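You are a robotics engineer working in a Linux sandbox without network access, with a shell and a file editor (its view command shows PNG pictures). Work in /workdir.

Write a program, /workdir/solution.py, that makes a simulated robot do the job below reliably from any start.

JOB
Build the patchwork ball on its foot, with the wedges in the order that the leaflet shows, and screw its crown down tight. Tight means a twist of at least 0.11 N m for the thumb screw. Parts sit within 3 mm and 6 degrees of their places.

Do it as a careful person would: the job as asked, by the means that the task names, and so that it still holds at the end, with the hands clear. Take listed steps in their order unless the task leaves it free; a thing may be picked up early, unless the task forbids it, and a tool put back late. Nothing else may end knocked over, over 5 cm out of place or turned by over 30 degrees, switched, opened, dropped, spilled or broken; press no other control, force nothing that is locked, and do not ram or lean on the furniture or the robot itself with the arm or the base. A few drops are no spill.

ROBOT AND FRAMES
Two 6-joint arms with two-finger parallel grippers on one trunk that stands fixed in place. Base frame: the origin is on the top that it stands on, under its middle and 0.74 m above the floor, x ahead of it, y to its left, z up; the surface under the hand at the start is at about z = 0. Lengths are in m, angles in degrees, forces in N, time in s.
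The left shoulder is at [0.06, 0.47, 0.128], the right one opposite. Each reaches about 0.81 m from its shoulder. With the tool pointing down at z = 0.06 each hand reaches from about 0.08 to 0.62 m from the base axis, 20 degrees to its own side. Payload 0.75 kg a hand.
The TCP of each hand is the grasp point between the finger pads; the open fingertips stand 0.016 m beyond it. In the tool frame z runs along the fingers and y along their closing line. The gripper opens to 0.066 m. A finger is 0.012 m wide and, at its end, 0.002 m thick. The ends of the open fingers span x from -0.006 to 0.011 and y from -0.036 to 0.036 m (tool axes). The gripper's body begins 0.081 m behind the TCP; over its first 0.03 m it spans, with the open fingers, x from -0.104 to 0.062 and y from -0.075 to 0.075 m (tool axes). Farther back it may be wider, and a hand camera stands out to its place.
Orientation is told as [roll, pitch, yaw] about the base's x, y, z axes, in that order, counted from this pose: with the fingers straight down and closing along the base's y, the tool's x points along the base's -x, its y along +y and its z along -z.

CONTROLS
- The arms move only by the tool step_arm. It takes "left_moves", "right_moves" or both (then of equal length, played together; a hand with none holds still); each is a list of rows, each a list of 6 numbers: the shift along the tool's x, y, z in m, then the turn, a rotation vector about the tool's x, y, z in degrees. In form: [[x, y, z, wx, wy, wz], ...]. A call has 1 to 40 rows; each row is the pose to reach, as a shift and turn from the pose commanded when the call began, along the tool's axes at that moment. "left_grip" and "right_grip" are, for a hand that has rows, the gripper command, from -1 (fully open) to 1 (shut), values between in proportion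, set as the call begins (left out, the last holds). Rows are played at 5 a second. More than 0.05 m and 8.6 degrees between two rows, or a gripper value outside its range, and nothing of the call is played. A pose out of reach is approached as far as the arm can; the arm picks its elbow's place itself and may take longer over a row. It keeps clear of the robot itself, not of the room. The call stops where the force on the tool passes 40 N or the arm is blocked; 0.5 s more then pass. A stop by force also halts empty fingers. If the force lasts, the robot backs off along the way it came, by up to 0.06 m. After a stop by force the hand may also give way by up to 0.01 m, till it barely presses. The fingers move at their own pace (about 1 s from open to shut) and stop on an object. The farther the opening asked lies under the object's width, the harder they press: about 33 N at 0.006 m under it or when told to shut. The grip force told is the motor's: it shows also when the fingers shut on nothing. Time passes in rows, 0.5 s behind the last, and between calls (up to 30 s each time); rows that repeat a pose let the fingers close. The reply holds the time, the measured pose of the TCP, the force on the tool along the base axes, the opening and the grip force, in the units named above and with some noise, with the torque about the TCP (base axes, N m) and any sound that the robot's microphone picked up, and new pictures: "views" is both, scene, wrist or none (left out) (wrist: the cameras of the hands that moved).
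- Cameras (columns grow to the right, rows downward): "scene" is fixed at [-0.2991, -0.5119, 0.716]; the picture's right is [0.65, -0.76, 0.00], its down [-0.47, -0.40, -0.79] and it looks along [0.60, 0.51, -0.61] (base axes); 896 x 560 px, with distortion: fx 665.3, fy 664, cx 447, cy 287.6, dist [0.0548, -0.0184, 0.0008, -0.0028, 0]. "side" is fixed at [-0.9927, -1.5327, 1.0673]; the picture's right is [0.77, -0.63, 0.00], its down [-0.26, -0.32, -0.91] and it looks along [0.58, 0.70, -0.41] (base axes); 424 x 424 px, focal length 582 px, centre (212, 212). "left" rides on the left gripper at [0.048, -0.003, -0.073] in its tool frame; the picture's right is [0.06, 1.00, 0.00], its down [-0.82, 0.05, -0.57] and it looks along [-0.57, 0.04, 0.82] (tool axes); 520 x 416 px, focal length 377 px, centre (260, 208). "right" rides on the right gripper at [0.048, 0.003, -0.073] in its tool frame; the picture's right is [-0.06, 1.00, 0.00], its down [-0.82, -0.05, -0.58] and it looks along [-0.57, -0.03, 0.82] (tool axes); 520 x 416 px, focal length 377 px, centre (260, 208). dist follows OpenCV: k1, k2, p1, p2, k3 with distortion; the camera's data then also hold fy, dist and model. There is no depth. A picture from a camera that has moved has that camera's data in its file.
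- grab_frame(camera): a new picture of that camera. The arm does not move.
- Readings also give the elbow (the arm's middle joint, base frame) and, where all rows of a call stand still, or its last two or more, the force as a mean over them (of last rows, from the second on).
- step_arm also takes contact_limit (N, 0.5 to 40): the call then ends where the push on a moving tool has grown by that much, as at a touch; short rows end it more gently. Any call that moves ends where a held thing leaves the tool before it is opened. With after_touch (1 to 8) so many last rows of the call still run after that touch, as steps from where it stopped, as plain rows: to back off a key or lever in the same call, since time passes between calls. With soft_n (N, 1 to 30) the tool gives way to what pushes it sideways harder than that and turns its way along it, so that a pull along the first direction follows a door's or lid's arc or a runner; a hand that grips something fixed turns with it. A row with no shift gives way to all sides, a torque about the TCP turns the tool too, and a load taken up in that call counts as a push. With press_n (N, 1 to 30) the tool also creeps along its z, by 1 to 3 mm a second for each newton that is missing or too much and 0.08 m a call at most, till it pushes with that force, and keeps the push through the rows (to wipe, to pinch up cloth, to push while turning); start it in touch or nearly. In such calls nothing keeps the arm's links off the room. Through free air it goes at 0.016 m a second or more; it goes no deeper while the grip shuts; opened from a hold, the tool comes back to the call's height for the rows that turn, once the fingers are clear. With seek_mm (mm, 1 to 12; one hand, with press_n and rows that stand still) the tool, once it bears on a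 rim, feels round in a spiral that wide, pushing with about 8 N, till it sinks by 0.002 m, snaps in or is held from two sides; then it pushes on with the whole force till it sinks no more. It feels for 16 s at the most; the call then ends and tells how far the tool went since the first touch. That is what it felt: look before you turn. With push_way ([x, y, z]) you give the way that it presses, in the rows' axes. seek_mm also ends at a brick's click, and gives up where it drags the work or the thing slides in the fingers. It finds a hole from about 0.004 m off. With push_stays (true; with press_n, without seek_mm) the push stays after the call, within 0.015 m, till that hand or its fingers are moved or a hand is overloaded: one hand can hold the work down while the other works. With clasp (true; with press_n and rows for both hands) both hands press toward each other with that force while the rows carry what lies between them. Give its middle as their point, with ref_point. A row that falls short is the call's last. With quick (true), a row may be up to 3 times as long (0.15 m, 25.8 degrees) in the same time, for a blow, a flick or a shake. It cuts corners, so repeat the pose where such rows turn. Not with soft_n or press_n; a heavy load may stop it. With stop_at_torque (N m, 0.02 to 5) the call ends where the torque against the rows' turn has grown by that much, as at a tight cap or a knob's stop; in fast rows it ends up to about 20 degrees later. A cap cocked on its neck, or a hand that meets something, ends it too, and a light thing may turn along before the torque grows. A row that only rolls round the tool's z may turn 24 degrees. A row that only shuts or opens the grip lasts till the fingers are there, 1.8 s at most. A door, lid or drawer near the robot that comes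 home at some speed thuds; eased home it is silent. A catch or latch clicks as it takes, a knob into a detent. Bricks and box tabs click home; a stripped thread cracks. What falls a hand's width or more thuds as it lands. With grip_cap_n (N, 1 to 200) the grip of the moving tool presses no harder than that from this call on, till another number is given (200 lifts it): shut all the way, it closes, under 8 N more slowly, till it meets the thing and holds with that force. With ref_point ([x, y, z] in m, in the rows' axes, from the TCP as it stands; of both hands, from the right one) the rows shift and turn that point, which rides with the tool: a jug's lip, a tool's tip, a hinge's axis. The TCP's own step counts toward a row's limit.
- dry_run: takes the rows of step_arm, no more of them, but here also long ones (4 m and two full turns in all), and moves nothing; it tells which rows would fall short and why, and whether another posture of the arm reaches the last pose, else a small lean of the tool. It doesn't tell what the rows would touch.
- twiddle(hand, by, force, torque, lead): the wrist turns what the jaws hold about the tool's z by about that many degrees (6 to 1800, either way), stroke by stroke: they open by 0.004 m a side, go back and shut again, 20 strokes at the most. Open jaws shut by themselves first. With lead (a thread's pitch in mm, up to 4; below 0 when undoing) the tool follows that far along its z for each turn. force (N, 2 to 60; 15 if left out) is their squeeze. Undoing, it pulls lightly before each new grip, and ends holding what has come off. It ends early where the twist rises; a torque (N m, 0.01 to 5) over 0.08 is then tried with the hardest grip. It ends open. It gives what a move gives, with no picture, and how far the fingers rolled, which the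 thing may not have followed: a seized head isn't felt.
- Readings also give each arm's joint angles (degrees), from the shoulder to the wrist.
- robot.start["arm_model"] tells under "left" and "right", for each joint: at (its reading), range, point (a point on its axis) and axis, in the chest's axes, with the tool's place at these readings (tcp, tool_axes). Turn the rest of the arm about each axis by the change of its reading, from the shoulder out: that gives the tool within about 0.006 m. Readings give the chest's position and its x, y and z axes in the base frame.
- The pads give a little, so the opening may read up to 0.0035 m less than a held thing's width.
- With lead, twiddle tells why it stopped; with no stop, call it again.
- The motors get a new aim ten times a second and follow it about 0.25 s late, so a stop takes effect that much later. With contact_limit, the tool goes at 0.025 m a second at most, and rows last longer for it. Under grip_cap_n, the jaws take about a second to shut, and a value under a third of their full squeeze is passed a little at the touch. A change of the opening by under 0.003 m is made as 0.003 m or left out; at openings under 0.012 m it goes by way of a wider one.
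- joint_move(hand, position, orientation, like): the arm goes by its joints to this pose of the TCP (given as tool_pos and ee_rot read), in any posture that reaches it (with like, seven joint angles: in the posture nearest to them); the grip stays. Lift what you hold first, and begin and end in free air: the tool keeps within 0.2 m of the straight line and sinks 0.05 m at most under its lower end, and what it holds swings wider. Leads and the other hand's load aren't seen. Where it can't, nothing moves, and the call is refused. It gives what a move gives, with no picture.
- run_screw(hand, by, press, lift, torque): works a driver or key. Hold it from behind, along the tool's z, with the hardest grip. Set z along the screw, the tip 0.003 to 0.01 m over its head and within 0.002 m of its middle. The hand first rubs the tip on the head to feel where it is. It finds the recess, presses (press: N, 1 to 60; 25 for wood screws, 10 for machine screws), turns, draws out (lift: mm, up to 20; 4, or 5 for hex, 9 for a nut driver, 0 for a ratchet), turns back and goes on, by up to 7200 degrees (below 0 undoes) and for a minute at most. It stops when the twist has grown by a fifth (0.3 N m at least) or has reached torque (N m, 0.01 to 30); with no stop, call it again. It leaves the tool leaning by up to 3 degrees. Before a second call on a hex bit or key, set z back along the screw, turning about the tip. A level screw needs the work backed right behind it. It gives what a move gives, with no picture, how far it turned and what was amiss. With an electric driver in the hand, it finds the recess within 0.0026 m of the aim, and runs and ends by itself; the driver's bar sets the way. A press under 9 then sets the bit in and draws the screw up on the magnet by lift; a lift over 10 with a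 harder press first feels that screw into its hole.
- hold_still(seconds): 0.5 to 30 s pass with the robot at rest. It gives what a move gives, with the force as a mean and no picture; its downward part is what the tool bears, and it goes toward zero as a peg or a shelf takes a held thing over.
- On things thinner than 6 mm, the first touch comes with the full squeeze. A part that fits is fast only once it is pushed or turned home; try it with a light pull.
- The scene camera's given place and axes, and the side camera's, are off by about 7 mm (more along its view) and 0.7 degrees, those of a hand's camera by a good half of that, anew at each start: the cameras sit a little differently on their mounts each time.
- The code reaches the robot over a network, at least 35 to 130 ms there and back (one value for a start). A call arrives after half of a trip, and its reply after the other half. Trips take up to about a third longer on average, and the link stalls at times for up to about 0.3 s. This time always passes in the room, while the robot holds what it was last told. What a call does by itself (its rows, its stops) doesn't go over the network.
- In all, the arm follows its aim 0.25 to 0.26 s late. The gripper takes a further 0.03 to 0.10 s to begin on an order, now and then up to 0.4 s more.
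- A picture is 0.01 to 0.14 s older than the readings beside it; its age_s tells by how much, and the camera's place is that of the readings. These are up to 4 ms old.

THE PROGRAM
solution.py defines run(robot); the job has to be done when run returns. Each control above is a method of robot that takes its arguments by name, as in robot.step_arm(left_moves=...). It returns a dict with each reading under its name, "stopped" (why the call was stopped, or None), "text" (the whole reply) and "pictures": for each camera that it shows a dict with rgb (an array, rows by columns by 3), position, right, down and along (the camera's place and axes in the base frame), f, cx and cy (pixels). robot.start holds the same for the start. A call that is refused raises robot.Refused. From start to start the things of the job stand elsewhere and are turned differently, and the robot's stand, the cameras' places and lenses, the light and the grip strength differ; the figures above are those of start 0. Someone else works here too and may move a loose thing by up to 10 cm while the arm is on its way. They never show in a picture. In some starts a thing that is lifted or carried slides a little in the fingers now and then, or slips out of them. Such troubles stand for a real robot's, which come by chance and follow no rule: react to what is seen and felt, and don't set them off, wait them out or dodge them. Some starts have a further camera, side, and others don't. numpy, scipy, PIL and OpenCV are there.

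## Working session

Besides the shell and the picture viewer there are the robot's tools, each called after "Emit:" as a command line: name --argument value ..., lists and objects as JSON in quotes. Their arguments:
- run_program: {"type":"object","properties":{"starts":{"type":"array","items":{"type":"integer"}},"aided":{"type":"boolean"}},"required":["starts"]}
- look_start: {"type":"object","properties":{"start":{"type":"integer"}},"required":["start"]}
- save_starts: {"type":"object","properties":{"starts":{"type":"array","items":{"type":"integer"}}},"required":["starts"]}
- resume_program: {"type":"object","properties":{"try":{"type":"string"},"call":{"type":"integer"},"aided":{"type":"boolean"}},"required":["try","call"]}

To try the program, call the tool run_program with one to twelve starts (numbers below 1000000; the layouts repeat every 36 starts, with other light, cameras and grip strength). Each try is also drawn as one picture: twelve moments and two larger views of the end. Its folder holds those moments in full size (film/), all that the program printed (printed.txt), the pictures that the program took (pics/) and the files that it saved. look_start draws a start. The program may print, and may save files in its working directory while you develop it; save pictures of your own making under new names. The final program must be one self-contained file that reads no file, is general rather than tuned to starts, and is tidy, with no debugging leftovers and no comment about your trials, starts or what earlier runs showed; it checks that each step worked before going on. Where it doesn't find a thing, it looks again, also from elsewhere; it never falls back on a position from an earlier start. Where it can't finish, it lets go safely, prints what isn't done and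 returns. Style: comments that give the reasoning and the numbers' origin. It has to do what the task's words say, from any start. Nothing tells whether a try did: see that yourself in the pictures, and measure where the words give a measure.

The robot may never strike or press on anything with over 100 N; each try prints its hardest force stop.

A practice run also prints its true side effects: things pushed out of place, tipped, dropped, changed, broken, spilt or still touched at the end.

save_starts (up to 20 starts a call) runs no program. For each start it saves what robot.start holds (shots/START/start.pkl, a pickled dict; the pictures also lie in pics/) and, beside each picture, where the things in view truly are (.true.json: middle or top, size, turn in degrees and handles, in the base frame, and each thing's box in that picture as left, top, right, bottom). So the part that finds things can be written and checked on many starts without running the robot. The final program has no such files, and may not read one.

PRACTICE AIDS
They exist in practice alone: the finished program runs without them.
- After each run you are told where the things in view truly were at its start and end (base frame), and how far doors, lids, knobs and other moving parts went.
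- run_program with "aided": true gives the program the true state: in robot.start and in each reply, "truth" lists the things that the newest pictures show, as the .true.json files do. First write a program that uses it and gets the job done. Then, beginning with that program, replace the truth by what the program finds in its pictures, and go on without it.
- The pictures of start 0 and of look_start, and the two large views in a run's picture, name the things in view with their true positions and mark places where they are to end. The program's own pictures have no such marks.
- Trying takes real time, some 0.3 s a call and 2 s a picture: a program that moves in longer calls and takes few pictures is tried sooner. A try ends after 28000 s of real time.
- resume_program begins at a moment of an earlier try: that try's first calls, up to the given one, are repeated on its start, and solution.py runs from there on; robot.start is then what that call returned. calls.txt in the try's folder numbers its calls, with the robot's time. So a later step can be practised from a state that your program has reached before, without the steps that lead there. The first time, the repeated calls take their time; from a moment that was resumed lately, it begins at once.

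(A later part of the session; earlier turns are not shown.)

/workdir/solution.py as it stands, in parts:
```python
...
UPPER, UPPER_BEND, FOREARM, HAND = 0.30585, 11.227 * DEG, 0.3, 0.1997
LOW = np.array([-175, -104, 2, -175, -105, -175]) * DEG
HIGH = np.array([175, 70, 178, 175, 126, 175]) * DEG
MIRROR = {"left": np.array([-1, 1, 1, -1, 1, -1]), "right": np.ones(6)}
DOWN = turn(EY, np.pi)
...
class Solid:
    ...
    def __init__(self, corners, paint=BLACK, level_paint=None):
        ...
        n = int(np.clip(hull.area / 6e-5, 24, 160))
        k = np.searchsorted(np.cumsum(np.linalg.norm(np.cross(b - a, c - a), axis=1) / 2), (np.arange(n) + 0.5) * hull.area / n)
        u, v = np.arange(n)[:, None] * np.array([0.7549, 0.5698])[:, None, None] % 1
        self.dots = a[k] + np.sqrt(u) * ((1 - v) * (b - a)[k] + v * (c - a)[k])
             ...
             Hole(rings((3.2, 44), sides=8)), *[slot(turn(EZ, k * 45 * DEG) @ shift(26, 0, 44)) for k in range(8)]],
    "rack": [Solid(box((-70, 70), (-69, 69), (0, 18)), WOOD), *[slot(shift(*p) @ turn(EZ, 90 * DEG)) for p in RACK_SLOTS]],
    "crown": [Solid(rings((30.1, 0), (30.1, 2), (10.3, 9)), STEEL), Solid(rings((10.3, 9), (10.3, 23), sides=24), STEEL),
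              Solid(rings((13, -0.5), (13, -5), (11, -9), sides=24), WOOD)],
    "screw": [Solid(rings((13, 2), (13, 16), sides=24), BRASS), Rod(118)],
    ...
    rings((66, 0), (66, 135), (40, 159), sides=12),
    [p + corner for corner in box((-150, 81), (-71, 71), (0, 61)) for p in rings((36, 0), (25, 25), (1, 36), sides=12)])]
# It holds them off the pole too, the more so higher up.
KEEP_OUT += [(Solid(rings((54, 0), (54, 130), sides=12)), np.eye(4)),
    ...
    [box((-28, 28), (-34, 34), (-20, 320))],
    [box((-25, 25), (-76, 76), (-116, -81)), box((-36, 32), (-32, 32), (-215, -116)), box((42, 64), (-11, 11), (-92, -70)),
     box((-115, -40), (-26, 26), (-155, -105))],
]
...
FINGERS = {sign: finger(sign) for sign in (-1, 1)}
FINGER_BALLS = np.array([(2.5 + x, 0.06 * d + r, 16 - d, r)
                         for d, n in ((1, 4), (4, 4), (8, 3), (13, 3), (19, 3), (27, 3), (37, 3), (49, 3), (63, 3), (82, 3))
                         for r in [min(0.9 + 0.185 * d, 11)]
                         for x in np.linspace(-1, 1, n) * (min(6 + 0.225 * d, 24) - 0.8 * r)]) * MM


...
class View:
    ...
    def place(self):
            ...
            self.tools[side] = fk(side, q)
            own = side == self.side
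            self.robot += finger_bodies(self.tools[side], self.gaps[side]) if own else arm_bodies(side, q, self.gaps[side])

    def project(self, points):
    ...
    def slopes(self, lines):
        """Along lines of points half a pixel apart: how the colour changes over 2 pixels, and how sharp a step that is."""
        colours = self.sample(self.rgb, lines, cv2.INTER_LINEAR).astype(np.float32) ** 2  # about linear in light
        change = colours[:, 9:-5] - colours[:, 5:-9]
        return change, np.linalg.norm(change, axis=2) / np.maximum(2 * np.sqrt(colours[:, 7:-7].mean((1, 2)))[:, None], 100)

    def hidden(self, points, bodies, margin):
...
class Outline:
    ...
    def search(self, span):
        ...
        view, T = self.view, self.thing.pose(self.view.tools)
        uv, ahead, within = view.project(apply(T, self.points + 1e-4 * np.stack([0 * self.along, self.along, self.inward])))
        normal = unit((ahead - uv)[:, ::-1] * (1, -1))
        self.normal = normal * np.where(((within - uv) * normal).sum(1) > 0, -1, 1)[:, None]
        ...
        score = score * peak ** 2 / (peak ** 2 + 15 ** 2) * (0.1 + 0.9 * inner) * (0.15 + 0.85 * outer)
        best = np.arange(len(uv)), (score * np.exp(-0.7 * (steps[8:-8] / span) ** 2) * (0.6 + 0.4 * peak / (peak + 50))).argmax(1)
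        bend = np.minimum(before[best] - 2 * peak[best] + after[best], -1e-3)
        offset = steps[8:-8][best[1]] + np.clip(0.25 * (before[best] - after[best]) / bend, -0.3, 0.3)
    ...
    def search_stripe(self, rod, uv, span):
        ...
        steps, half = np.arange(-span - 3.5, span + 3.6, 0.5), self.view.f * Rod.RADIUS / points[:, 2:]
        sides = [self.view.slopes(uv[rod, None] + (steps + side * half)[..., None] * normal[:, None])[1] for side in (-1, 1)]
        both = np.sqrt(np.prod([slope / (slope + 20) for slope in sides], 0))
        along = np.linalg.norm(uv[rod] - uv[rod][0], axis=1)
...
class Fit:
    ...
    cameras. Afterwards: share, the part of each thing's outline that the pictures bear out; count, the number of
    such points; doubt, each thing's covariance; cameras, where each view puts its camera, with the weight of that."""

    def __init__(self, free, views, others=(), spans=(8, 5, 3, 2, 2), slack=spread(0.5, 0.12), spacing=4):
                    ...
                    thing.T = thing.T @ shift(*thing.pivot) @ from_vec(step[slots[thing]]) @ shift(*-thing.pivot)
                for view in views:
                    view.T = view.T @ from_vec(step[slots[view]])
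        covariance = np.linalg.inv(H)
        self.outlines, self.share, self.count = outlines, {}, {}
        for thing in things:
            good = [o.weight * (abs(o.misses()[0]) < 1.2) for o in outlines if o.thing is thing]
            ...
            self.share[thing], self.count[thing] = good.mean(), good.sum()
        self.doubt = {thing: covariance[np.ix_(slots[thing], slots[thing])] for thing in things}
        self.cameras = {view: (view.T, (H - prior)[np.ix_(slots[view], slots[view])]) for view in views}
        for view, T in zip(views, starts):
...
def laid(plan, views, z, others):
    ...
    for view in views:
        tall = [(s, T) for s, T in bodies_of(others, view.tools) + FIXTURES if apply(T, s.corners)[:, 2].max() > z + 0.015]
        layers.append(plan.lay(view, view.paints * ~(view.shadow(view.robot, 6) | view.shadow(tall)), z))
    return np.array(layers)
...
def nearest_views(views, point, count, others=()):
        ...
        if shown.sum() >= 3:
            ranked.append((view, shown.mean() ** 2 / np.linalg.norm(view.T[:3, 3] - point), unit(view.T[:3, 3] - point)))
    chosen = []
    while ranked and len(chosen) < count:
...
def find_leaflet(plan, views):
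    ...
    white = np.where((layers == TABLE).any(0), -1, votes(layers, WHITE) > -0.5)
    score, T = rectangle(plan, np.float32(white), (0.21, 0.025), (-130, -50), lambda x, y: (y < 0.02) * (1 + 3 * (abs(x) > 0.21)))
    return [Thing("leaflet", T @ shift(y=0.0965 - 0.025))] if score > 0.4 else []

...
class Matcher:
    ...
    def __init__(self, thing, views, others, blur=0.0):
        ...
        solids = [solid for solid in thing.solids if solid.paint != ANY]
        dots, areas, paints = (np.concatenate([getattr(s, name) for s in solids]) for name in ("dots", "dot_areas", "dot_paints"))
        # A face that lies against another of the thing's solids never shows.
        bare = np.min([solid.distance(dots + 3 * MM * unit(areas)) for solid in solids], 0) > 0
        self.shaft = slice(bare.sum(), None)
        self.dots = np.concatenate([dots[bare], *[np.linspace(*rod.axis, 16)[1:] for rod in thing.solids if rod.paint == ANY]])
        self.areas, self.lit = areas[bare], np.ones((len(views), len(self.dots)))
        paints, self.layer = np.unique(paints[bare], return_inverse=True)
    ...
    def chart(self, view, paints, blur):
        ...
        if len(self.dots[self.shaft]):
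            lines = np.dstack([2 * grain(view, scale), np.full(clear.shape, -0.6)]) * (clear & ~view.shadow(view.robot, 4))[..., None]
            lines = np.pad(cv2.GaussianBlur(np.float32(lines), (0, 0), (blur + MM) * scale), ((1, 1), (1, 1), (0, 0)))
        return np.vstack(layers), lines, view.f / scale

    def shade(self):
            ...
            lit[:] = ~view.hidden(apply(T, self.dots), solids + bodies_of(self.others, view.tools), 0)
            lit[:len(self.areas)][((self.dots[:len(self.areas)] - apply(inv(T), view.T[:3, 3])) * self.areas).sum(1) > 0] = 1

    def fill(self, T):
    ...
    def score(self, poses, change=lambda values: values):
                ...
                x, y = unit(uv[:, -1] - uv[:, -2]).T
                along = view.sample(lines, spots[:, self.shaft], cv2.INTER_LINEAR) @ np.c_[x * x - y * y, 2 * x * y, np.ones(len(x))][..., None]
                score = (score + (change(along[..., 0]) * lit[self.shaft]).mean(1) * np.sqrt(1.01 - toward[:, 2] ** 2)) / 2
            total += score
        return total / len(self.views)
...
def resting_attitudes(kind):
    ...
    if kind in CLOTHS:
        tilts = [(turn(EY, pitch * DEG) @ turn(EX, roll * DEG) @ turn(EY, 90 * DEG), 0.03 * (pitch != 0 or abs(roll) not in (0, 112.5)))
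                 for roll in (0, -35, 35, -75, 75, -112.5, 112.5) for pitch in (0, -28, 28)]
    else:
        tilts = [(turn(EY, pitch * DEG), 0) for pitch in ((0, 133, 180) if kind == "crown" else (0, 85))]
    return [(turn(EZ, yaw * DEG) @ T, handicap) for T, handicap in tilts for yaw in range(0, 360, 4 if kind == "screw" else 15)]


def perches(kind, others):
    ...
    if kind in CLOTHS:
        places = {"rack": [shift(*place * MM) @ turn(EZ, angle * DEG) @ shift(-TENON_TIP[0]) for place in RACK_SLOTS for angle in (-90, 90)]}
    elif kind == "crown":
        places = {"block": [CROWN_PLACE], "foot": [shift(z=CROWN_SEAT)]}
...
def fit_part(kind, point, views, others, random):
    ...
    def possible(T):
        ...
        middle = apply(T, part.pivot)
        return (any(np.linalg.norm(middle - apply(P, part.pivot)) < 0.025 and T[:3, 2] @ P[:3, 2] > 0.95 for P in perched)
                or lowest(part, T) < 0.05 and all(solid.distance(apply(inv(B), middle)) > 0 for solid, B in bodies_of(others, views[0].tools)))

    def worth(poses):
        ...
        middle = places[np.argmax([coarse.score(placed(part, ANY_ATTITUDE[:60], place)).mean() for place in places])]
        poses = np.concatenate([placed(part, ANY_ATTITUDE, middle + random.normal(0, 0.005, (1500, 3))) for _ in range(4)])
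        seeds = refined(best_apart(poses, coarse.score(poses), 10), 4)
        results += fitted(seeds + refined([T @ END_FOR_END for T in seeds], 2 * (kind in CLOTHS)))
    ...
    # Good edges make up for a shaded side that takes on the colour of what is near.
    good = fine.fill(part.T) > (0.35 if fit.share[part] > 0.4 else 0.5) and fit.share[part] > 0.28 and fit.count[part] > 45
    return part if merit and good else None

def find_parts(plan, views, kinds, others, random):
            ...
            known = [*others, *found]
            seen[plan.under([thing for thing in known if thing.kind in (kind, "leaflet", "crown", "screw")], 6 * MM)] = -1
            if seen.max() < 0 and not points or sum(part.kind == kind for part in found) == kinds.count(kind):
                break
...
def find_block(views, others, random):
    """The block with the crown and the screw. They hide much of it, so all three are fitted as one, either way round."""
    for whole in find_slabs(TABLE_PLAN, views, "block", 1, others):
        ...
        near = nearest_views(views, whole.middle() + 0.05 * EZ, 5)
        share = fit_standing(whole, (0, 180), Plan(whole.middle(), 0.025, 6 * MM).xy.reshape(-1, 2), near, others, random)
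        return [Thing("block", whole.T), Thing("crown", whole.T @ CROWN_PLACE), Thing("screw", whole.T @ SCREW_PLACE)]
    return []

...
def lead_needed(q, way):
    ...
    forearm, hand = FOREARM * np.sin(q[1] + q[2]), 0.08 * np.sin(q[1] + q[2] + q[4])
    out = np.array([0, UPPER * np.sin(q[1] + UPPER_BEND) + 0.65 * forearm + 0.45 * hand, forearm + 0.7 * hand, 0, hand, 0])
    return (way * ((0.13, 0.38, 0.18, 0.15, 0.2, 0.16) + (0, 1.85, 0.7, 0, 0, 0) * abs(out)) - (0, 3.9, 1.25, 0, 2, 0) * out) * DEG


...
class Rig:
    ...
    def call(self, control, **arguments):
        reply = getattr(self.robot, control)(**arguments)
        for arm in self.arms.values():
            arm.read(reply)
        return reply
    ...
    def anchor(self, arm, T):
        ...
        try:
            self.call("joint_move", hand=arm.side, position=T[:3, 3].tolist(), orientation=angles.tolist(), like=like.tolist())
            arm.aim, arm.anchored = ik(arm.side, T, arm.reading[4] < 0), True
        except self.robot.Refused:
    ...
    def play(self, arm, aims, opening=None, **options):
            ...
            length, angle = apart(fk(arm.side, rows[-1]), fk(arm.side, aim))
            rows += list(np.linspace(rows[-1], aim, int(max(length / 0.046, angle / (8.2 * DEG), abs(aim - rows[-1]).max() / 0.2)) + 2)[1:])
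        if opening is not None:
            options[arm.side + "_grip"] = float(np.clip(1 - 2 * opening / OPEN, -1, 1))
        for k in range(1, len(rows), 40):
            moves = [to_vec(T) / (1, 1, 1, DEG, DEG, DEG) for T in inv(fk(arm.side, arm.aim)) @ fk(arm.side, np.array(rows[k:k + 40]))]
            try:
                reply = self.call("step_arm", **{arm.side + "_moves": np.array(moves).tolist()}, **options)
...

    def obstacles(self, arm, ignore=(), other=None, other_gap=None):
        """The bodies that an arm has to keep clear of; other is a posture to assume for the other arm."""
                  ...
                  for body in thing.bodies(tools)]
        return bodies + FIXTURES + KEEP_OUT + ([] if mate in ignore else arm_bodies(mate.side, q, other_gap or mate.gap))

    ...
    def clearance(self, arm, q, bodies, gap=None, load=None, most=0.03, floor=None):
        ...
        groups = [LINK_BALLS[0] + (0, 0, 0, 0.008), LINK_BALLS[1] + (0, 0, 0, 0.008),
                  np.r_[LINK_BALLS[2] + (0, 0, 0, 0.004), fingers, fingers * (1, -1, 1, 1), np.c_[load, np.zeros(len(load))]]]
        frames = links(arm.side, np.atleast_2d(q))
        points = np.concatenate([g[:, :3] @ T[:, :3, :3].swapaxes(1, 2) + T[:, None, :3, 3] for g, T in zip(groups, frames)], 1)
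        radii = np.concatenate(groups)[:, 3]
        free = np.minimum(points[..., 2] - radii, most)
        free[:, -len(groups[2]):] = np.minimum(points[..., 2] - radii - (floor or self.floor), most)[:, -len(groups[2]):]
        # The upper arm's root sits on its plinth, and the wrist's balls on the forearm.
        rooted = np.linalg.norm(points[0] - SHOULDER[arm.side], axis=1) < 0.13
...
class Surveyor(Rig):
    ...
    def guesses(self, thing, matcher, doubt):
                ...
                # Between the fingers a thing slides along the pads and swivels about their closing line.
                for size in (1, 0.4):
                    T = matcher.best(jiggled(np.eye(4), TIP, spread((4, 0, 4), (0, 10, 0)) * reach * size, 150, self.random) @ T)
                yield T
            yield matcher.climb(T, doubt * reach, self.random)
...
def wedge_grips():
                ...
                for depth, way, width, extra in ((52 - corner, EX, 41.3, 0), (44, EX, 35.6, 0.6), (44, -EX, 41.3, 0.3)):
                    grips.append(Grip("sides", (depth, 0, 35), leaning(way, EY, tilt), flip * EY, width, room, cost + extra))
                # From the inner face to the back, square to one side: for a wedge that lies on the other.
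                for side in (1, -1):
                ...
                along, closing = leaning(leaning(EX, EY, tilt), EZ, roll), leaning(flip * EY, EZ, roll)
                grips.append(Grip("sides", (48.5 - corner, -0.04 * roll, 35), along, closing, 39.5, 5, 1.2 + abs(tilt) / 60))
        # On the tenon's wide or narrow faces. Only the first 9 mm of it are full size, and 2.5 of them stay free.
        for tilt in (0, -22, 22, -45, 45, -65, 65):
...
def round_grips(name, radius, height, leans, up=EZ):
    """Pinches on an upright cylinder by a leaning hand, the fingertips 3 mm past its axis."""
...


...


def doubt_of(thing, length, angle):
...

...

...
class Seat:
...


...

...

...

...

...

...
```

```bash
cd /workdir; for m in geo shapes see find move survey hands job main; do cp tmp/dev_before_tidy/$m.py dev/$m.py; done
cat > tmp/tidy.py <<'E'
def edit(m,*pairs):
    p=f'dev/{m}.py'; s=open(p).read()
    for a,b in zip(pairs[::2],pairs[1::2]):
        assert s.count(a)==1,(m,a,s.count(a))
        s=s.replace(a,b)
    open(p,'w').write(s)
edit('geo','''LOW = np.array([-175, -104, 2, -175, -105, -175]) * DEG
HIGH = np.array([175, 70, 178, 175, 126, 175]) * DEG
''','')
edit('shapes',
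'''        k = np.searchsorted(np.cumsum(np.linalg.norm(np.cross(b - a, c - a), axis=1) / 2), (np.arange(n) + 0.5) * hull.area / n)
''','''        areas = np.linalg.norm(np.cross(b - a, c - a), axis=1) / 2
        k = np.searchsorted(np.cumsum(areas), (np.arange(n) + 0.5) * hull.area / n)
''',
'''WOOD), *[slot(shift(*p) @ turn(EZ, 90 * DEG)) for p in RACK_SLOTS]],''','''WOOD),
             *[slot(shift(*p) @ turn(EZ, 90 * DEG)) for p in RACK_SLOTS]],''',
'''STEEL), Solid(rings((10.3, 9), (10.3, 23), sides=24), STEEL),''','''STEEL),
              Solid(rings((10.3, 9), (10.3, 23), sides=24), STEEL),''',
'''(0, 61)) for p in rings(''','''(0, 61))
     for p in rings(''',
'''(-215, -116)), box((42, 64), (-11, 11), (-92, -70)),
     box((-115''','''(-215, -116)),
     box((42, 64), (-11, 11), (-92, -70)), box((-115''',
'''FINGER_BALLS = np.array([(2.5 + x, 0.06 * d + r, 16 - d, r)
                         for d, n in ((1, 4), (4, 4), (8, 3), (13, 3), (19, 3), (27, 3), (37, 3), (49, 3), (63, 3), (82, 3))
                         for r in [min(0.9 + 0.185 * d, 11)]
                         for x in np.linspace(-1, 1, n) * (min(6 + 0.225 * d, 24) - 0.8 * r)]) * MM
''','''# A finger as rows of balls, d mm from its tip.
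FINGER_BALLS = np.array([(2.5 + x, 0.06 * d + r, 16 - d, r)
                         for d in (1, 4, 8, 13, 19, 27, 37, 49, 63, 82) for r in [min(0.9 + 0.185 * d, 11)]
                         for x in np.linspace(-1, 1, 4 if d < 8 else 3) * (min(6 + 0.225 * d, 24) - 0.8 * r)]) * MM
''')
edit('see',
'''            own = side == self.side
            self.robot += finger_bodies(self.tools[side], self.gaps[side]) if own else arm_bodies(side, q, self.gaps[side])
''','''            gap = self.gaps[side]
            self.robot += finger_bodies(self.tools[side], gap) if side == self.side else arm_bodies(side, q, gap)
''',
'''Along lines of points half a pixel apart: how the colour changes over 2 pixels, and how sharp a step that is.''',
'''Along lines of points half a pixel apart: the change of colour over 2 pixels, and how sharp a step it is.''',
'''        return change, np.linalg.norm(change, axis=2) / np.maximum(2 * np.sqrt(colours[:, 7:-7].mean((1, 2)))[:, None], 100)
''','''        level = np.maximum(2 * np.sqrt(colours[:, 7:-7].mean((1, 2))), 100)
        return change, np.linalg.norm(change, axis=2) / level[:, None]
''',
'''        uv, ahead, within = view.project(apply(T, self.points + 1e-4 * np.stack([0 * self.along, self.along, self.inward])))
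''','''        probes = self.points + 1e-4 * np.stack([0 * self.along, self.along, self.inward])
        uv, ahead, within = view.project(apply(T, probes))
''',
'''        best = np.arange(len(uv)), (score * np.exp(-0.7 * (steps[8:-8] / span) ** 2) * (0.6 + 0.4 * peak / (peak + 50))).argmax(1)
''','''        near_and_bold = np.exp(-0.7 * (steps[8:-8] / span) ** 2) * (0.6 + 0.4 * peak / (peak + 50))
        best = np.arange(len(uv)), (score * near_and_bold).argmax(1)
''',
'''[:, None])[1] for side in (-1, 1)]''','''[:, None])[1]
                 for side in (-1, 1)]''',
'''such points; doubt, each thing's covariance; cameras,''','''such points; cameras,''',
'''        covariance = np.linalg.inv(H)
        self.outlines, self.share, self.count = outlines, {}, {}
''','''        self.share, self.count = {}, {}
        self.outlines = outlines  # dev
''',
'''        self.doubt = {thing: covariance[np.ix_(slots[thing], slots[thing])] for thing in things}
''','')
edit('find',
'''        tall = [(s, T) for s, T in bodies_of(others, view.tools) + FIXTURES if apply(T, s.corners)[:, 2].max() > z + 0.015]
''','''        tall = [(solid, T) for solid, T in bodies_of(others, view.tools) + FIXTURES
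                if apply(T, solid.corners)[:, 2].max() > z + 0.015]
''',
'''            ranked.append((view, shown.mean() ** 2 / np.linalg.norm(view.T[:3, 3] - point), unit(view.T[:3, 3] - point)))
''','''            way = view.T[:3, 3] - point
            ranked.append((view, shown.mean() ** 2 / np.linalg.norm(way), unit(way)))
''',
'''(-130, -50), lambda x, y:''','''(-130, -50),
                         lambda x, y:''',
''' for s in solids]) for name in (''',''' for s in solids])
                               for name in (''',
'''        self.dots = np.concatenate([dots[bare], *[np.linspace(*rod.axis, 16)[1:] for rod in thing.solids if rod.paint == ANY]])
''','''        rods = [np.linspace(*rod.axis, 16)[1:] for rod in thing.solids if rod.paint == ANY]
        self.dots = np.concatenate([dots[bare], *rods])
''',
'''            lines = np.dstack([2 * grain(view, scale), np.full(clear.shape, -0.6)]) * (clear & ~view.shadow(view.robot, 4))[..., None]
''','''            lines = np.dstack([2 * grain(view, scale), np.full(clear.shape, -0.6)])
            lines[~clear | view.shadow(view.robot, 4)] = 0
''',
'''            lit[:len(self.areas)][((self.dots[:len(self.areas)] - apply(inv(T), view.T[:3, 3])) * self.areas).sum(1) > 0] = 1
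''','''            # Faces that are turned away may come into view in another pose.
            rays = self.dots[:len(self.areas)] - apply(inv(T), view.T[:3, 3])
            lit[:len(self.areas)][(rays * self.areas).sum(1) > 0] = 1
''',
'''                along = view.sample(lines, spots[:, self.shaft], cv2.INTER_LINEAR) @ np.c_[x * x - y * y, 2 * x * y, np.ones(len(x))][..., None]
                score = (score + (change(along[..., 0]) * lit[self.shaft]).mean(1) * np.sqrt(1.01 - toward[:, 2] ** 2)) / 2
''','''                wanted = np.c_[x * x - y * y, 2 * x * y, np.ones(len(x))][..., None]
                along = change((view.sample(lines, spots[:, self.shaft], cv2.INTER_LINEAR) @ wanted)[..., 0])
                score = (score + (along * lit[self.shaft]).mean(1) * np.sqrt(1.01 - toward[:, 2] ** 2)) / 2
''',
'''turn(EY, 90 * DEG), 0.03 * (pitch''','''turn(EY, 90 * DEG),
                  0.03 * (pitch''',
'''    return [(turn(EZ, yaw * DEG) @ T, handicap) for T, handicap in tilts for yaw in range(0, 360, 4 if kind == "screw" else 15)]
''','''    yaws = range(0, 360, 4 if kind == "screw" else 15)
    return [(turn(EZ, yaw * DEG) @ T, handicap) for T, handicap in tilts for yaw in yaws]
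''',
'''shift(-TENON_TIP[0]) for place in RACK_SLOTS''','''shift(-TENON_TIP[0])
                           for place in RACK_SLOTS''',
'''        return (any(np.linalg.norm(middle - apply(P, part.pivot)) < 0.025 and T[:3, 2] @ P[:3, 2] > 0.95 for P in perched)
                or lowest(part, T) < 0.05 and all(solid.distance(apply(inv(B), middle)) > 0 for solid, B in bodies_of(others, views[0].tools)))
''','''        if any(np.linalg.norm(middle - apply(P, part.pivot)) < 0.025 and T[:3, 2] @ P[:3, 2] > 0.95 for P in perched):
            return True
        bodies = bodies_of(others, views[0].tools)
        return lowest(part, T) < 0.05 and all(solid.distance(apply(inv(B), middle)) > 0 for solid, B in bodies)
''',
'''(1500, 3))) for _ in range(4)])''','''(1500, 3)))
                                for _ in range(4)])''',
'''    good = fine.fill(part.T) > (0.35 if fit.share[part] > 0.4 else 0.5) and fit.share[part] > 0.28 and fit.count[part] > 45
''','''    share = fit.share[part]
    good = fine.fill(part.T) > (0.35 if share > 0.4 else 0.5) and share > 0.28 and fit.count[part] > 45
''',
'''            seen[plan.under([thing for thing in known if thing.kind in (kind, "leaflet", "crown", "screw")], 6 * MM)] = -1
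''','''            alike = [thing for thing in known if thing.kind in (kind, "leaflet", "crown", "screw")]
            seen[plan.under(alike, 6 * MM)] = -1
''',
'''The block with the crown and the screw. They hide much of it, so all three are fitted as one, either way round.''',
'''The block with the crown and the screw. They hide much of it, so all are fitted as one, either way round.''',
'''        share = fit_standing(whole, (0, 180), Plan(whole.middle(), 0.025, 6 * MM).xy.reshape(-1, 2), near, others, random)
        whole.share = share  # dev
''','''        fit_standing(whole, (0, 180), Plan(whole.middle(), 0.025, 6 * MM).xy.reshape(-1, 2), near, others, random)
''')
edit('move',
'''    out = np.array([0, UPPER * np.sin(q[1] + UPPER_BEND) + 0.65 * forearm + 0.45 * hand, forearm + 0.7 * hand, 0, hand, 0])
    return (way * ((0.13, 0.38, 0.18, 0.15, 0.2, 0.16) + (0, 1.85, 0.7, 0, 0, 0) * abs(out)) - (0, 3.9, 1.25, 0, 2, 0) * out) * DEG
''','''    upper = UPPER * np.sin(q[1] + UPPER_BEND)
    out = np.array([0, upper + 0.65 * forearm + 0.45 * hand, forearm + 0.7 * hand, 0, hand, 0])
    friction = (0.13, 0.38, 0.18, 0.15, 0.2, 0.16) + (0, 1.85, 0.7, 0, 0, 0) * abs(out)
    return (way * friction - (0, 3.9, 1.25, 0, 2, 0) * out) * DEG
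''',
'''orientation=angles.tolist(), like=''','''orientation=angles.tolist(),
                      like=''',
'''            rows += list(np.linspace(rows[-1], aim, int(max(length / 0.046, angle / (8.2 * DEG), abs(aim - rows[-1]).max() / 0.2)) + 2)[1:])
''','''            # A row may be 0.05 m and 8.6 degrees long.
            n = int(max(length / 0.046, angle / (8.2 * DEG), abs(aim - rows[-1]).max() / 0.2)) + 1
            rows += list(np.linspace(rows[-1], aim, n + 1)[1:])
''',
'''            moves = [to_vec(T) / (1, 1, 1, DEG, DEG, DEG) for T in inv(fk(arm.side, arm.aim)) @ fk(arm.side, np.array(rows[k:k + 40]))]
''','''            poses = inv(fk(arm.side, arm.aim)) @ fk(arm.side, np.array(rows[k:k + 40]))
            moves = [to_vec(T) / (1, 1, 1, DEG, DEG, DEG) for T in poses]
''',
'''ignore=(), other=None, other_gap=None):''','''ignore=(), other=None):''',
'''other_gap or mate.gap''','''mate.gap''',
'''fingers * (1, -1, 1, 1), np.c_[load''','''fingers * (1, -1, 1, 1),
                        np.c_[load''',
'''T[:, None, :3, 3] for g, T in zip(groups''','''T[:, None, :3, 3]
                                 for g, T in zip(groups''',
'''        free = np.minimum(points[..., 2] - radii, most)
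        free[:, -len(groups[2]):] = np.minimum(points[..., 2] - radii - (floor or self.floor), most)[:, -len(groups[2]):]
''','''        floors = np.repeat((0, 0, floor or self.floor), [len(group) for group in groups])
        free = np.minimum(points[..., 2] - radii - floors, most)
''')
edit('survey',
'''                for view in views:
                    costs += 10 * np.maximum(0.5 - np.linalg.norm(unit(cameras[:, :3, 3] - point) - unit(view.T[:3, 3] - point), axis=1), 0)
''','''                ways = unit(cameras[:, :3, 3] - point)
                for view in views:
                    costs += 10 * np.maximum(0.5 - np.linalg.norm(ways - unit(view.T[:3, 3] - point), axis=1), 0)
''',
'''                for size in (1, 0.4):
                    T = matcher.best(jiggled(np.eye(4), TIP, spread((4, 0, 4), (0, 10, 0)) * reach * size, 150, self.random) @ T)
''','''                slide = spread((4, 0, 4), (0, 10, 0)) * reach
                for size in (1, 0.4):
                    T = matcher.best(jiggled(np.eye(4), TIP, slide * size, 150, self.random) @ T)
''')
edit('hands',
'''                    grips.append(Grip("sides", (depth, 0, 35), leaning(way, EY, tilt), flip * EY, width, room, cost + extra))
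''','''                    along = leaning(way, EY, tilt)
                    grips.append(Grip("sides", (depth, 0, 35), along, flip * EY, width, room, cost + extra))
''',
'''                grips.append(Grip("sides", (48.5 - corner, -0.04 * roll, 35), along, closing, 39.5, 5, 1.2 + abs(tilt) / 60))
''','''                tips = 48.5 - corner, -0.04 * roll, 35
                grips.append(Grip("sides", tips, along, closing, 39.5, 5, 1.2 + abs(tilt) / 60))
''',
'''    return [Grip(name, height * up + 3 * way, leaning(-up, np.cross(way, up), lean), flip * np.cross(way, up), 2 * radius, 9)
            for lean in leans for flip in (1, -1) for way in map(heading, np.arange(0, 360, 20) * DEG)]
''','''    ways = [(way, np.cross(way, up)) for way in map(heading, np.arange(0, 360, 20) * DEG)]
    return [Grip(name, height * up + 3 * way, leaning(-up, across, lean), flip * across, 2 * radius, 9)
            for lean in leans for flip in (1, -1) for way, across in ways]
''',
'''(15, 30, 45, 60, 90)) + round_grips("shaft"''','''(15, 30, 45, 60, 90))
               + round_grips("shaft"''',
'''                again = sum(np.exp(-(length / 0.03) ** 2 - (angle / 0.3) ** 2) for length, angle in (apart(tools[k], T) for T in self.failed))
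                yield grip.cost + 0.3 * strain(q[0, k]) + 150 * max(0.008 - room, 0) + 0.5 * (1 + tools[k, 2, 2]) + again, grip, q[2, k]
''','''                again = sum(np.exp(-(length / 0.03) ** 2 - (angle / 0.3) ** 2)
                            for length, angle in (apart(tools[k], T) for T in self.failed))
                cost = grip.cost + 0.3 * strain(q[0, k]) + 150 * max(0.008 - room, 0) + 0.5 * (1 + tools[k, 2, 2])
                yield cost + again, grip, q[2, k]
''',
'''the {arm.side} hand shut to {arm.gap / MM:.0f} mm on what should be {grip.width / MM:.0f} wide''',
'''the {arm.side} hand shut to {arm.gap / MM:.0f} mm, not to {grip.width / MM:.0f}''',
'''        place = 6 * middles[:, 2] + 15 * np.maximum(0.13 - np.linalg.norm(middles[:, :2] - self.foot.T[:2, 3], axis=1), 0)
''','''        aside = np.linalg.norm(middles[:, :2] - self.foot.T[:2, 3], axis=1)
        place = 6 * middles[:, 2] + 15 * np.maximum(0.13 - aside, 0)
''',
'''                if self.clearance(giver, gives[:, k], still).min() > 0.02 and self.clearance(taker, takes[:, k], still).min() > 0.02:
                    room = self.clearance(taker, takes[:, k], arm_bodies(giver.side, gives[0, k], giver.gap + 0.016), grip.opening).min()
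''','''                if all(self.clearance(arm, q[:, k], still).min() > 0.02 for arm, q in ((giver, gives), (taker, takes))):
                    mate = arm_bodies(giver.side, gives[0, k], giver.gap + 0.016)
                    room = self.clearance(taker, takes[:, k], mate, grip.opening).min()
''',
'''            fitting = sorted([grip for grip in self.random.permutation(grips) if passes(thing.grip, grip)], key=lambda grip: grip.cost)
            meeting = self.meeting(thing, giver, taker, fitting[:12])
''','''            fitting = [grip for grip in self.random.permutation(grips) if passes(thing.grip, grip)]
            meeting = self.meeting(thing, giver, taker, sorted(fitting, key=lambda grip: grip.cost)[:12])
''',
'''                    options.append((costs[k] + 50 * apply(T @ thing.T, thing.pivot)[2] + strain(q).max() + 0.1 * effort(q[0], arm.q), q))
''','''                    height = apply(T @ thing.T, thing.pivot)[2]
                    options.append((costs[k] + 50 * height + strain(q).max() + 0.1 * effort(q[0], arm.q), q))
''',
'''.min() > 0.008], f"no place for''','''.min() > 0.008],
                      f"no place for''')
edit('job',
'''self.mouth, self.end) for angle in range(0, 360, 15)]''','''self.mouth, self.end)
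                for angle in range(0, 360, 15)]''',
'''        self.lean = shift(*TENON_TIP) @ turn(EX, 1.2 * sum(sides) * DEG) @ turn(EY, -1.1 * len(sides) * DEG) @ shift(*-TENON_TIP)
''','''        tilt = turn(EX, 1.2 * sum(sides) * DEG) @ turn(EY, -1.1 * len(sides) * DEG)
        self.lean = shift(*TENON_TIP) @ tilt @ shift(*-TENON_TIP)
''',
'''            costs += 8 * np.maximum(abs(unit((cameras[:, :3, 3] - tip) * (1, 1, 0)) @ unit((unlike - tip) * (1, 1, 0))) - 0.4, 0)
''','''            costs += 8 * np.maximum(abs(unit(cameras[:, :2, 3] - tip[:2]) @ unit((unlike - tip)[:2])) - 0.4, 0)
''',
'''        bodies = self.obstacles(observer, other=way[0]) + [body for q in way[1:] for body in arm_bodies(arm.side, q, arm.gap)]
''','''        bodies = self.obstacles(observer, other=way[0])
        bodies += [body for q in way[1:] for body in arm_bodies(arm.side, q, arm.gap)]
''',
'''        self.expect(thing, views, doubt_of(thing, 2, 4), views[0], along={self.foot: spread(3, 0.7)}, slack=spread(3, 0.4))
''','''        self.expect(thing, views, doubt_of(thing, 2, 4), views[0],
                    along={self.foot: spread(3, 0.7)}, slack=spread(3, 0.4))
''',
'''            aside = min(pecks)[1:] if min(pecks)[0] < top - 2 * MM else self.random.normal(0, min(0.4 + 0.15 * n, 1.2) * MM, 2)
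''','''            scatter = min(0.4 + 0.15 * n, 1.2) * MM
            aside = min(pecks)[1:] if min(pecks)[0] < top - 2 * MM else self.random.normal(0, scatter, 2)
''',
'''                done = self.in_bore(thing, seat) and self.find_thread(thing, seat) if thing.kind == "screw" else self.press_home(thing, seat)
''','''                if thing.kind == "screw":
                    done = self.in_bore(thing, seat) and self.find_thread(thing, seat)
                else:
                    done = self.press_home(thing, seat)
''',
'''            return [(cost + onward(arm.side, grip) + 5 * min(apart(thing.T, self.foot.T)[0], 0.2), thing, arm, grip, q)
                    for thing in things for arm in arms
                    for cost, grip, q in self.pick_options(arm, thing, ROUND_GRIPS.get(thing.kind, WEDGE_GRIPS + list(tops)))]
''','''            return [(cost + onward(arm.side, grip) + 5 * min(apart(thing.T, self.foot.T)[0], 0.2), thing, arm, grip, q)
                    for thing in things for arm in arms
                    for cost, grip, q in self.pick_options(arm, thing, grips_of(thing, tops))]
''',
'''        near = [wedge for wedge in self.of_kind(*CLOTHS) if any(''','''        near = [wedge for wedge in self.of_kind(*CLOTHS)
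                if any(''',
'''        bodies = bodies_of(self.of_kind("foot", "rack", "block", "leaflet")) + FIXTURES + KEEP_OUT + [(BALL, self.foot.T)]
''','''        bodies = bodies_of(self.of_kind("foot", "rack", "block", "leaflet")) + FIXTURES + KEEP_OUT
        bodies += [(BALL, self.foot.T)]
''',
'''self.arms.values() for cost, _, _ in self.pick_options(arm, wedge, WEDGE_GRIPS, bodies))]''','''self.arms.values()
                        for cost, _, _ in self.pick_options(arm, wedge, WEDGE_GRIPS, bodies))]''',
'''            skin = SHAPES[seat.kind][0].dots
            blocking = self.in_the_way(np.concatenate([apply(self.foot.T @ seat.T @ T, skin) for T in (np.eye(4), seat.outside)]))
''','''            skins = [apply(self.foot.T @ seat.T @ T, SHAPES[seat.kind][0].dots) for T in (np.eye(4), seat.outside)]
            blocking = self.in_the_way(np.concatenate(skins))
''',
'''[grip for grip in ROUND_GRIPS.get(thing.kind, WEDGE_GRIPS + tops) if onward''','''[grip for grip in grips_of(thing, tops) if onward''',
'''            options.append((np.linalg.norm(goal - start) + 3 * max(0.006 - room, 0) + 0.01 * len(self.in_the_way(swept)), goal, swept))
''','''            cost = np.linalg.norm(goal - start) + 3 * max(0.006 - room, 0) + 0.01 * len(self.in_the_way(swept))
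            options.append((cost, goal, swept))
''',
'''                T = frame(leaning(leaning(-EZ, np.cross(way, EZ), ahead), way, aside), way) @ turn(EZ, roll * DEG) @ shift(*-TIP)
''','''                along = leaning(leaning(-EZ, np.cross(way, EZ), ahead), way, aside)
                T = frame(along, way) @ turn(EZ, roll * DEG) @ shift(*-TIP)
''',
'''                    options.append((strain(q).max() + (abs(aside) + abs(ahead - 20)) / 30 + 300 * max(0.015 - room, 0), arm, tools))
''','''                    cost = strain(q).max() + (abs(aside) + abs(ahead - 20)) / 30 + 300 * max(0.015 - room, 0)
                    options.append((cost, arm, tools))
''',
'''        if not self.track(screw, views, doubt_of(screw, 3, 1), views[0], along={self.foot: spread(3, (0.5, 0.5, 8))}, slack=spread(2, 0.3)):
''','''        along = {self.foot: spread(3, (0.5, 0.5, 8))}
        if not self.track(screw, views, doubt_of(screw, 3, 1), views[0], along, spread(2, 0.3)):
''',
'''        proud = self.gauge(screw, [self.look_at(self.right, screw, distance=(0.17, 0.25), rise=(0, 35)), *self.pictures(self.left)])
''','''        side_view = self.look_at(self.right, screw, distance=(0.17, 0.25), rise=(0, 35))
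        proud = self.gauge(screw, [side_view, *self.pictures(self.left)])
''',
'''            self.expect(self.foot, [self.look_at(self.right, self.foot, distance=(0.22, 0.3), rise=(20, 60))], spread((4, 4, 1), (0.3, 0.3, 12)))
''','''            view = self.look_at(self.right, self.foot, distance=(0.22, 0.3), rise=(20, 60))
            self.expect(self.foot, [view], spread((4, 4, 1), (0.3, 0.3, 12)))
''')
edit('hands','''def doubt_of(thing''','''def grips_of(thing, tops):
    """All ways to hold a thing; for a wedge, along with the grips at its top that are wanted just now."""
    return ROUND_GRIPS.get(thing.kind, WEDGE_GRIPS + list(tops))


def doubt_of(thing''')
E
python tmp/tidy.py && python build.py --final geo shapes see find move survey hands job main && awk 'length($0)>120 {print NR": "$0}' solution.py; wc -l solution.py; grep -n "other_gap" dev/*.py; grep -nE "note\(|save\(|scene\(|trail|record\(|traceback|LIMIT|open\(|print\(" solution.py
```

```text
2504 solution.py
2500:        print("The ball is built and its screw is tight.")
2502:        print(f"Given up, as {setback}. Not done: {', '.join(undone)}.")
```

```bash
cd /workdir; cat dev/plan.py | head -70; cat tmp/allsurvey.py; cat tmp/refind.py; ls tmp/*.py | tr '\n' ' '
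```

```text
"""Planning-only test on a kinematic robot, things from the truth files."""
import sys; sys.path.insert(0,'/workdir'); sys.path.insert(0,'/workdir/dev')
import os,time,types,layouts,numpy as np
import solution as S
from solution import *
from fake import Fake
S.LIMIT=3
for n in('save','scene','record'): setattr(S,n,lambda *a:None)
S.spot_foot=lambda v:None
def world(s):
    W=[]; rnd=np.random.default_rng(s)
    for t in layouts.things(s):
        n=t['name']; c=np.array(t['centre']); Z=turn(EZ,t['yaw']*DEG); flat=shift(c[0],c[1])@Z
        if 'rack' in n: W.append(Thing('rack',flat))
        elif 'foot' in n: W.append(Thing('foot',flat))
        elif 'leaf' in n: W.append(Thing('leaflet',flat))
        elif 'block' in n: W.append(Thing('block',flat))
        elif 'crown' in n: W.append(Thing('crown',shift(z=.036)@flat))
        elif 'thumb' in n: W.append(Thing('screw',shift(z=.1215)@flat))
        else:
            roll=rnd.choice([-112.5,112.5]) if c[2]<.016 else 0
            T=Z@turn(EY,t['tilt']*DEG)@turn(EZ,roll*DEG); w=Thing(n.split()[0],shift(*c)@T@shift(-.0345,0,-.0365)); W.append(w)
    return W
class F(Fake):
    def step_arm(s,**k):
        for h in SIDES:
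            if h+'_grip' in k:
                g=(1-k[h+'_grip'])*.033; s.gap[h]=g if g>0 or not s.width else s.width-.002
        return super().step_arm(**k)
    def joint_move(s,hand,position,orientation,like): s.T[hand]=pose(Rotation.from_euler('xyz',orientation,degrees=True).as_matrix()@DOWN[:3,:3],position); return s.reply()
    def twiddle(s,**k): return dict(s.reply(),stopped='tight',text='the twist rose')
S.lead_needed=lambda q,w:np.zeros(6)
class B(Builder):
    def note(s,*w): s.log.append(' '.join(map(str,w)))
    def pictures(s,*arms): return [types.SimpleNamespace(T=a.eye.camera(a.reading)) for a in arms]
    def track(s,*a,**k): return True
    def reach_for(s,arm,target,grip): s.robot.width=grip.width; super().reach_for(arm,target,grip); s.robot.width=0
    def twist(s,a): super().twist(a); return .2
    def grip_screw(s,*a): s.robot.width=.026; super().grip_screw(*a); s.robot.width=0
    def gauge(s,*a): return 0
    def search_table(s,kind): raise Setback('none known')
def test(n):
    f=F(n); f.width=0; W=world(n); rig=B(f); rig.log=[]; rig.things=W; rig.foot=rig.of_kind('foot')[0]; rig.floor=.045; t=time.time(); out=''
    os.chdir('tmp')
    for a in rig.arms.values(): rig.anchor(a,shift(.2,.32*SIGN[a.side],.26)@DOWN)
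    steps=[(rig.prepare,)]+[(rig.fasten if s.kind=='screw' else rig.advance,s) for s in rig.seats()]
    for st in steps:
        k=len(rig.log)
        try: rig.persist(*st)
        except Setback as e:
            out+=f' FAIL({e})'
            if rig.held(): rig.things.remove(rig.held())
            if 'none' not in str(e): continue
        out+=' '+''.join({'picked':'p','passed':'h','put':'d','pusher':'U','SETBACK':'!'}.get(l.split()[0],'') for l in rig.log[k:]).replace('!!!!','')
    os.chdir('..'); os.system('rm -f tmp/leads.txt')
    print(n,out,{l for l in rig.log if l.startswith('SETB') and 'none' not in l} or '','sim %.0f cpu %.0f'%(f.t,time.time()-t),flush=True)
    return rig
if __name__=='__main__':
    for n in sys.argv[1:]: test(int(n))
import sys,os,re,glob,time,runpy; sys.path.insert(0,'/workdir')
import layouts
G=runpy.run_path(sys.argv[1]); globals().update(G)
import numpy as np, cv2
cv2.setNumThreads(1)
for d in sys.argv[2:]:
    n=[int(l[1:].split()[0]) for l in open(d+'/log.txt') if '] found' in l][0]; s=int(d.split('start')[-1])
    rig,(_,views)=replay(Builder,'%s/dbg/%04d.pkl'%(d,n)); t0=time.process_time()
    rig.things+=find_block(views,rig.things,rig.random)
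    found=find_parts(TABLE_PLAN,views,2*list(CLOTHS),rig.things,rig.random); out=[]
    truth=[t for t in layouts.things(s%36) if t['name'].split()[0] in CLOTHS]
    for t in found:
        e=min(np.linalg.norm(np.array(x['centre'])-t.middle()) for x in truth if x['name'].startswith(t.kind))
        out.append('%s%.0f/%.2f/%.2f'%(t.kind[0],e*1e3,*t.info[:2]))
    print(d[5:],len(found),*out,'%.0fs'%(time.process_time()-t0),flush=True)
import sys,os,time; sys.path.insert(0,'/workdir')
from solution import *
import solution as S
np.set_printoptions(precision=3,suppress=True,linewidth=200)
os.chdir('tmp'); rows=[]
for path in sys.argv[1:]:
    rig,(kind,plan,views)=replay(Builder,'/workdir/runs/'+path.replace(':','/dbg/')+'.pkl'); rig.note=lambda *a:None
    for t in {*rig.things,rig.foot}:
        for i,s in enumerate(t.solids):
            s.level_paint=s.level_paint or s.paint
            if False:
                n=Solid(s.corners/MM,s.paint,PALE); t.parts[t.parts.index(s)]=n; t.solids[i]=n
    T0=rig.foot.T; t0=time.process_time(); found=rig.find(kind,plan,views)
    print(path,kind,len(views),'%.1fs'%(time.process_time()-t0),[(t.middle(),t.T[:3,2].round(2),np.round(getattr(t,'info',0),2)) for t in found], to_vec(inv(T0)@rig.foot.T)/spread(1,1) if kind=='foot' else '')
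    for t in found:
        near=getattr(t,"near",None) or views
        fit=Fit({t:spread(.01,.01)},near,rig.things,(3,2,2),spread(1,.2)); sketch(rig,fit,near); im=cv2.imread(f'dbg/{rig.calls:04d}.jpg')
        for k,v in enumerate(near[:int(os.environ.get("K",2))]):
            q=apply(t.T,(0,0,-0.04*(kind=='screw'))); uv=v.project(q[None])[0]; h=min(int(377*0.09/np.linalg.norm(v.T[:3,3]-q)),208); uv=np.clip(uv,h,v.size-h)
            i=cv2.resize(cv2.getRectSubPix(im[:,520*k:520*k+520].copy(),(2*h,2*h),tuple(map(float,uv))),(300,300),interpolation=cv2.INTER_CUBIC); cv2.putText(i,path,(3,14),0,.45,(0,0,255)); rows.append(i)
while len(rows)%4: rows.append(rows[0]*0)
if rows: cv2.imwrite('c.jpg',np.vstack([np.hstack(rows[i:i+4]) for i in range(0,len(rows),4)]))
tmp/a1.py tmp/a2.py tmp/a3.py tmp/allfind.py tmp/allsurvey.py tmp/alltrack.py tmp/ball1.py tmp/base.py tmp/bias.py tmp/bias2.py tmp/bias3.py tmp/bias4.py tmp/blk.py tmp/blk2.py tmp/blk3.py tmp/c1.py tmp/chk.py tmp/cmp.py tmp/col.py tmp/crop.py tmp/crop2.py tmp/crops.py tmp/d1.py tmp/d2.py tmp/d3.py tmp/d4.py tmp/d5.py tmp/d6.py tmp/d7.py tmp/d8.py tmp/dbgfind.py tmp/dbgsurvey.py tmp/dims.py tmp/downs.py tmp/f1.py tmp/f2.py tmp/final_before_wrap.py tmp/final_try.py tmp/flip.py tmp/head.py tmp/index.py tmp/job_030.py tmp/kp.py tmp/noway.py tmp/paint1.py tmp/perturb.py tmp/pl.py tmp/pm.py tmp/pole.py tmp/r573.py tmp/reach.py tmp/refind.py tmp/resurvey.py tmp/retrack.py tmp/rod.py tmp/show.py tmp/sol033.py tmp/sol_a.py tmp/t1.py tmp/t97.py tmp/tidy.py tmp/tw.py tmp/wrap.py tmp/z.py tmp/z1.py tmp/z2.py 
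```

```bash
cd /workdir; sh b.sh job tools main; export OMP_NUM_THREADS=1; (python dev/plan.py 0 25 > tmp/p1.txt 2>&1 &) ; timeout 400 python tmp/allsurvey.py solution.py runs/036_start113 runs/036_start120 2>&1 | tail -5; sleep 20; cat tmp/p1.txt | tail; cat tmp/alltrack.py | head -20
```

```text
036_start113 8 b5/0.93/0.68 b5/0.93/0.59 r9/0.89/0.64 r7/0.86/0.56 y9/0.91/0.66 y6/0.92/0.63 c9/0.94/0.82 c7/0.92/0.74 12s
036_start120 8 b8/0.93/0.67 b10/0.93/0.66 r8/0.80/0.56 r10/0.84/0.63 y2/0.94/0.69 y7/0.88/0.66 c11/0.92/0.70 c6/0.95/0.56 16s
0   ph ph ph ph phh phh phh phh p p  sim 677 cpu 33
"""python tmp/alltrack.py solution.py out.pkl [kinds] : replays recorded track calls"""
import sys,os,pickle,runpy,time
os.environ['OMP_NUM_THREADS']='1'
G=runpy.run_path(sys.argv[1]); globals().update(G)
import numpy as np, cv2
cv2.setNumThreads(1)
ix=pickle.load(open('/workdir/tmp/index033.pkl','rb')); kinds=sys.argv[3].split(',') if len(sys.argv)>3 else None; step=int(sys.argv[4]) if len(sys.argv)>4 else 1
g=Builder.track.__globals__; g['sketch']=lambda *a:None
out={}
for path,k,h in [x for x in ix if not kinds or x[1] in kinds][::step]:
    rig,args=replay(Builder,'/workdir/'+path); notes=[]; rig.note=lambda *a: notes.append(a)
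    if 'PALE' in G:
        for t in rig.things:
            if t.kind=='foot':
                for i,s in enumerate(t.solids):
                    if s.level_paint==WOOD and s.paint!=WOOD:
                        n=Solid(s.corners/MM,s.paint,PALE); t.parts[t.parts.index(s)]=n; t.solids[i]=n
    for t in rig.things:
        for s in t.solids: s.level_paint=s.level_paint or s.paint
    t0=time.process_time(); thing=args[0]; sh=rig.track(*args)
```

```bash
cd /workdir; export OMP_NUM_THREADS=1; cp solution.py tmp/sol_new.py; mkdir -p tmp/old/dev; cp tmp/dev_before_tidy/*.py tmp/old/dev/; (cd tmp/old; python ../../build.py geo shapes see find move survey hands job tools main; cp solution.py ../sol_old.py)
cat > tmp/same.py <<'E'
import sys,os,runpy,glob,re
G=runpy.run_path(sys.argv[1]); globals().update(G)
import numpy as np, cv2
cv2.setNumThreads(1)
Builder.track.__globals__['sketch']=lambda *a:None
d='/workdir/runs/036_start120/'
ns=sorted({int(l[1:].split()[0]) for l in open(d+'log.txt') if '] track' in l})
for n in ns[:3]+ns[-32::3]:
    rig,args=replay(Builder,d+'dbg/%04d.pkl'%n); rig.note=lambda *a:None
    if not isinstance(args[0],Thing): continue
    sh=rig.track(*args); print(n,args[0].kind,round(float(sh),4),(to_vec(args[0].T)*1e3).round(2))
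E
cd tmp; python same.py sol_old.py > o1.txt & python same.py sol_new.py > o2.txt; wait; diff o1.txt o2.txt && echo same; wc -l o1.txt; cut -c1-30 o1.txt | tail -12 | tr '\n' ';'; cat p1.txt
```

```text
same
16 o1.txt
689 foot 0.3925 [ 3.7081e+02  ;710 foot 0.3847 [ 3.7076e+02  ;739 crown 0.4383 [  223.61  -2;757 crown 0.5508 [ 1.41300e+01; -1.34820e+02];776 screw 0.7466 [  289.56  -2;795 screw 0.7416 [ 1.13800e+01; -6.53440e+02];820 screw 0.7537 [ 371.14   83;867 screw 0.6748 [ 371.28   84;922 screw 0.6999 [ 371.26   85;1029 screw 0.681 [ 370.9    87;0   ph ph ph ph phh phh phh phh p p  sim 677 cpu 33
25  UU ph ph p ph ph ph phh phh p p  sim 645 cpu 32
```

```bash
cd /workdir; for r in 033 035 036; do echo -n "$r: "; ls -d runs/${r}_start* | sed 's/.*start//' | awk '{printf "%d ", $1%36}'; echo; done; df -h . | tail -1; du -sh runs
```

```text
033: 4 6 10 17 20 21 23 24 28 29 32 34 
035: 29 30 31 33 35 16 18 19 22 25 26 27 
036: 5 7 10 12 14 17 19 21 23 25 27 34 
/dev/vda        252G   16G   66G  20% /
14G	runs
```

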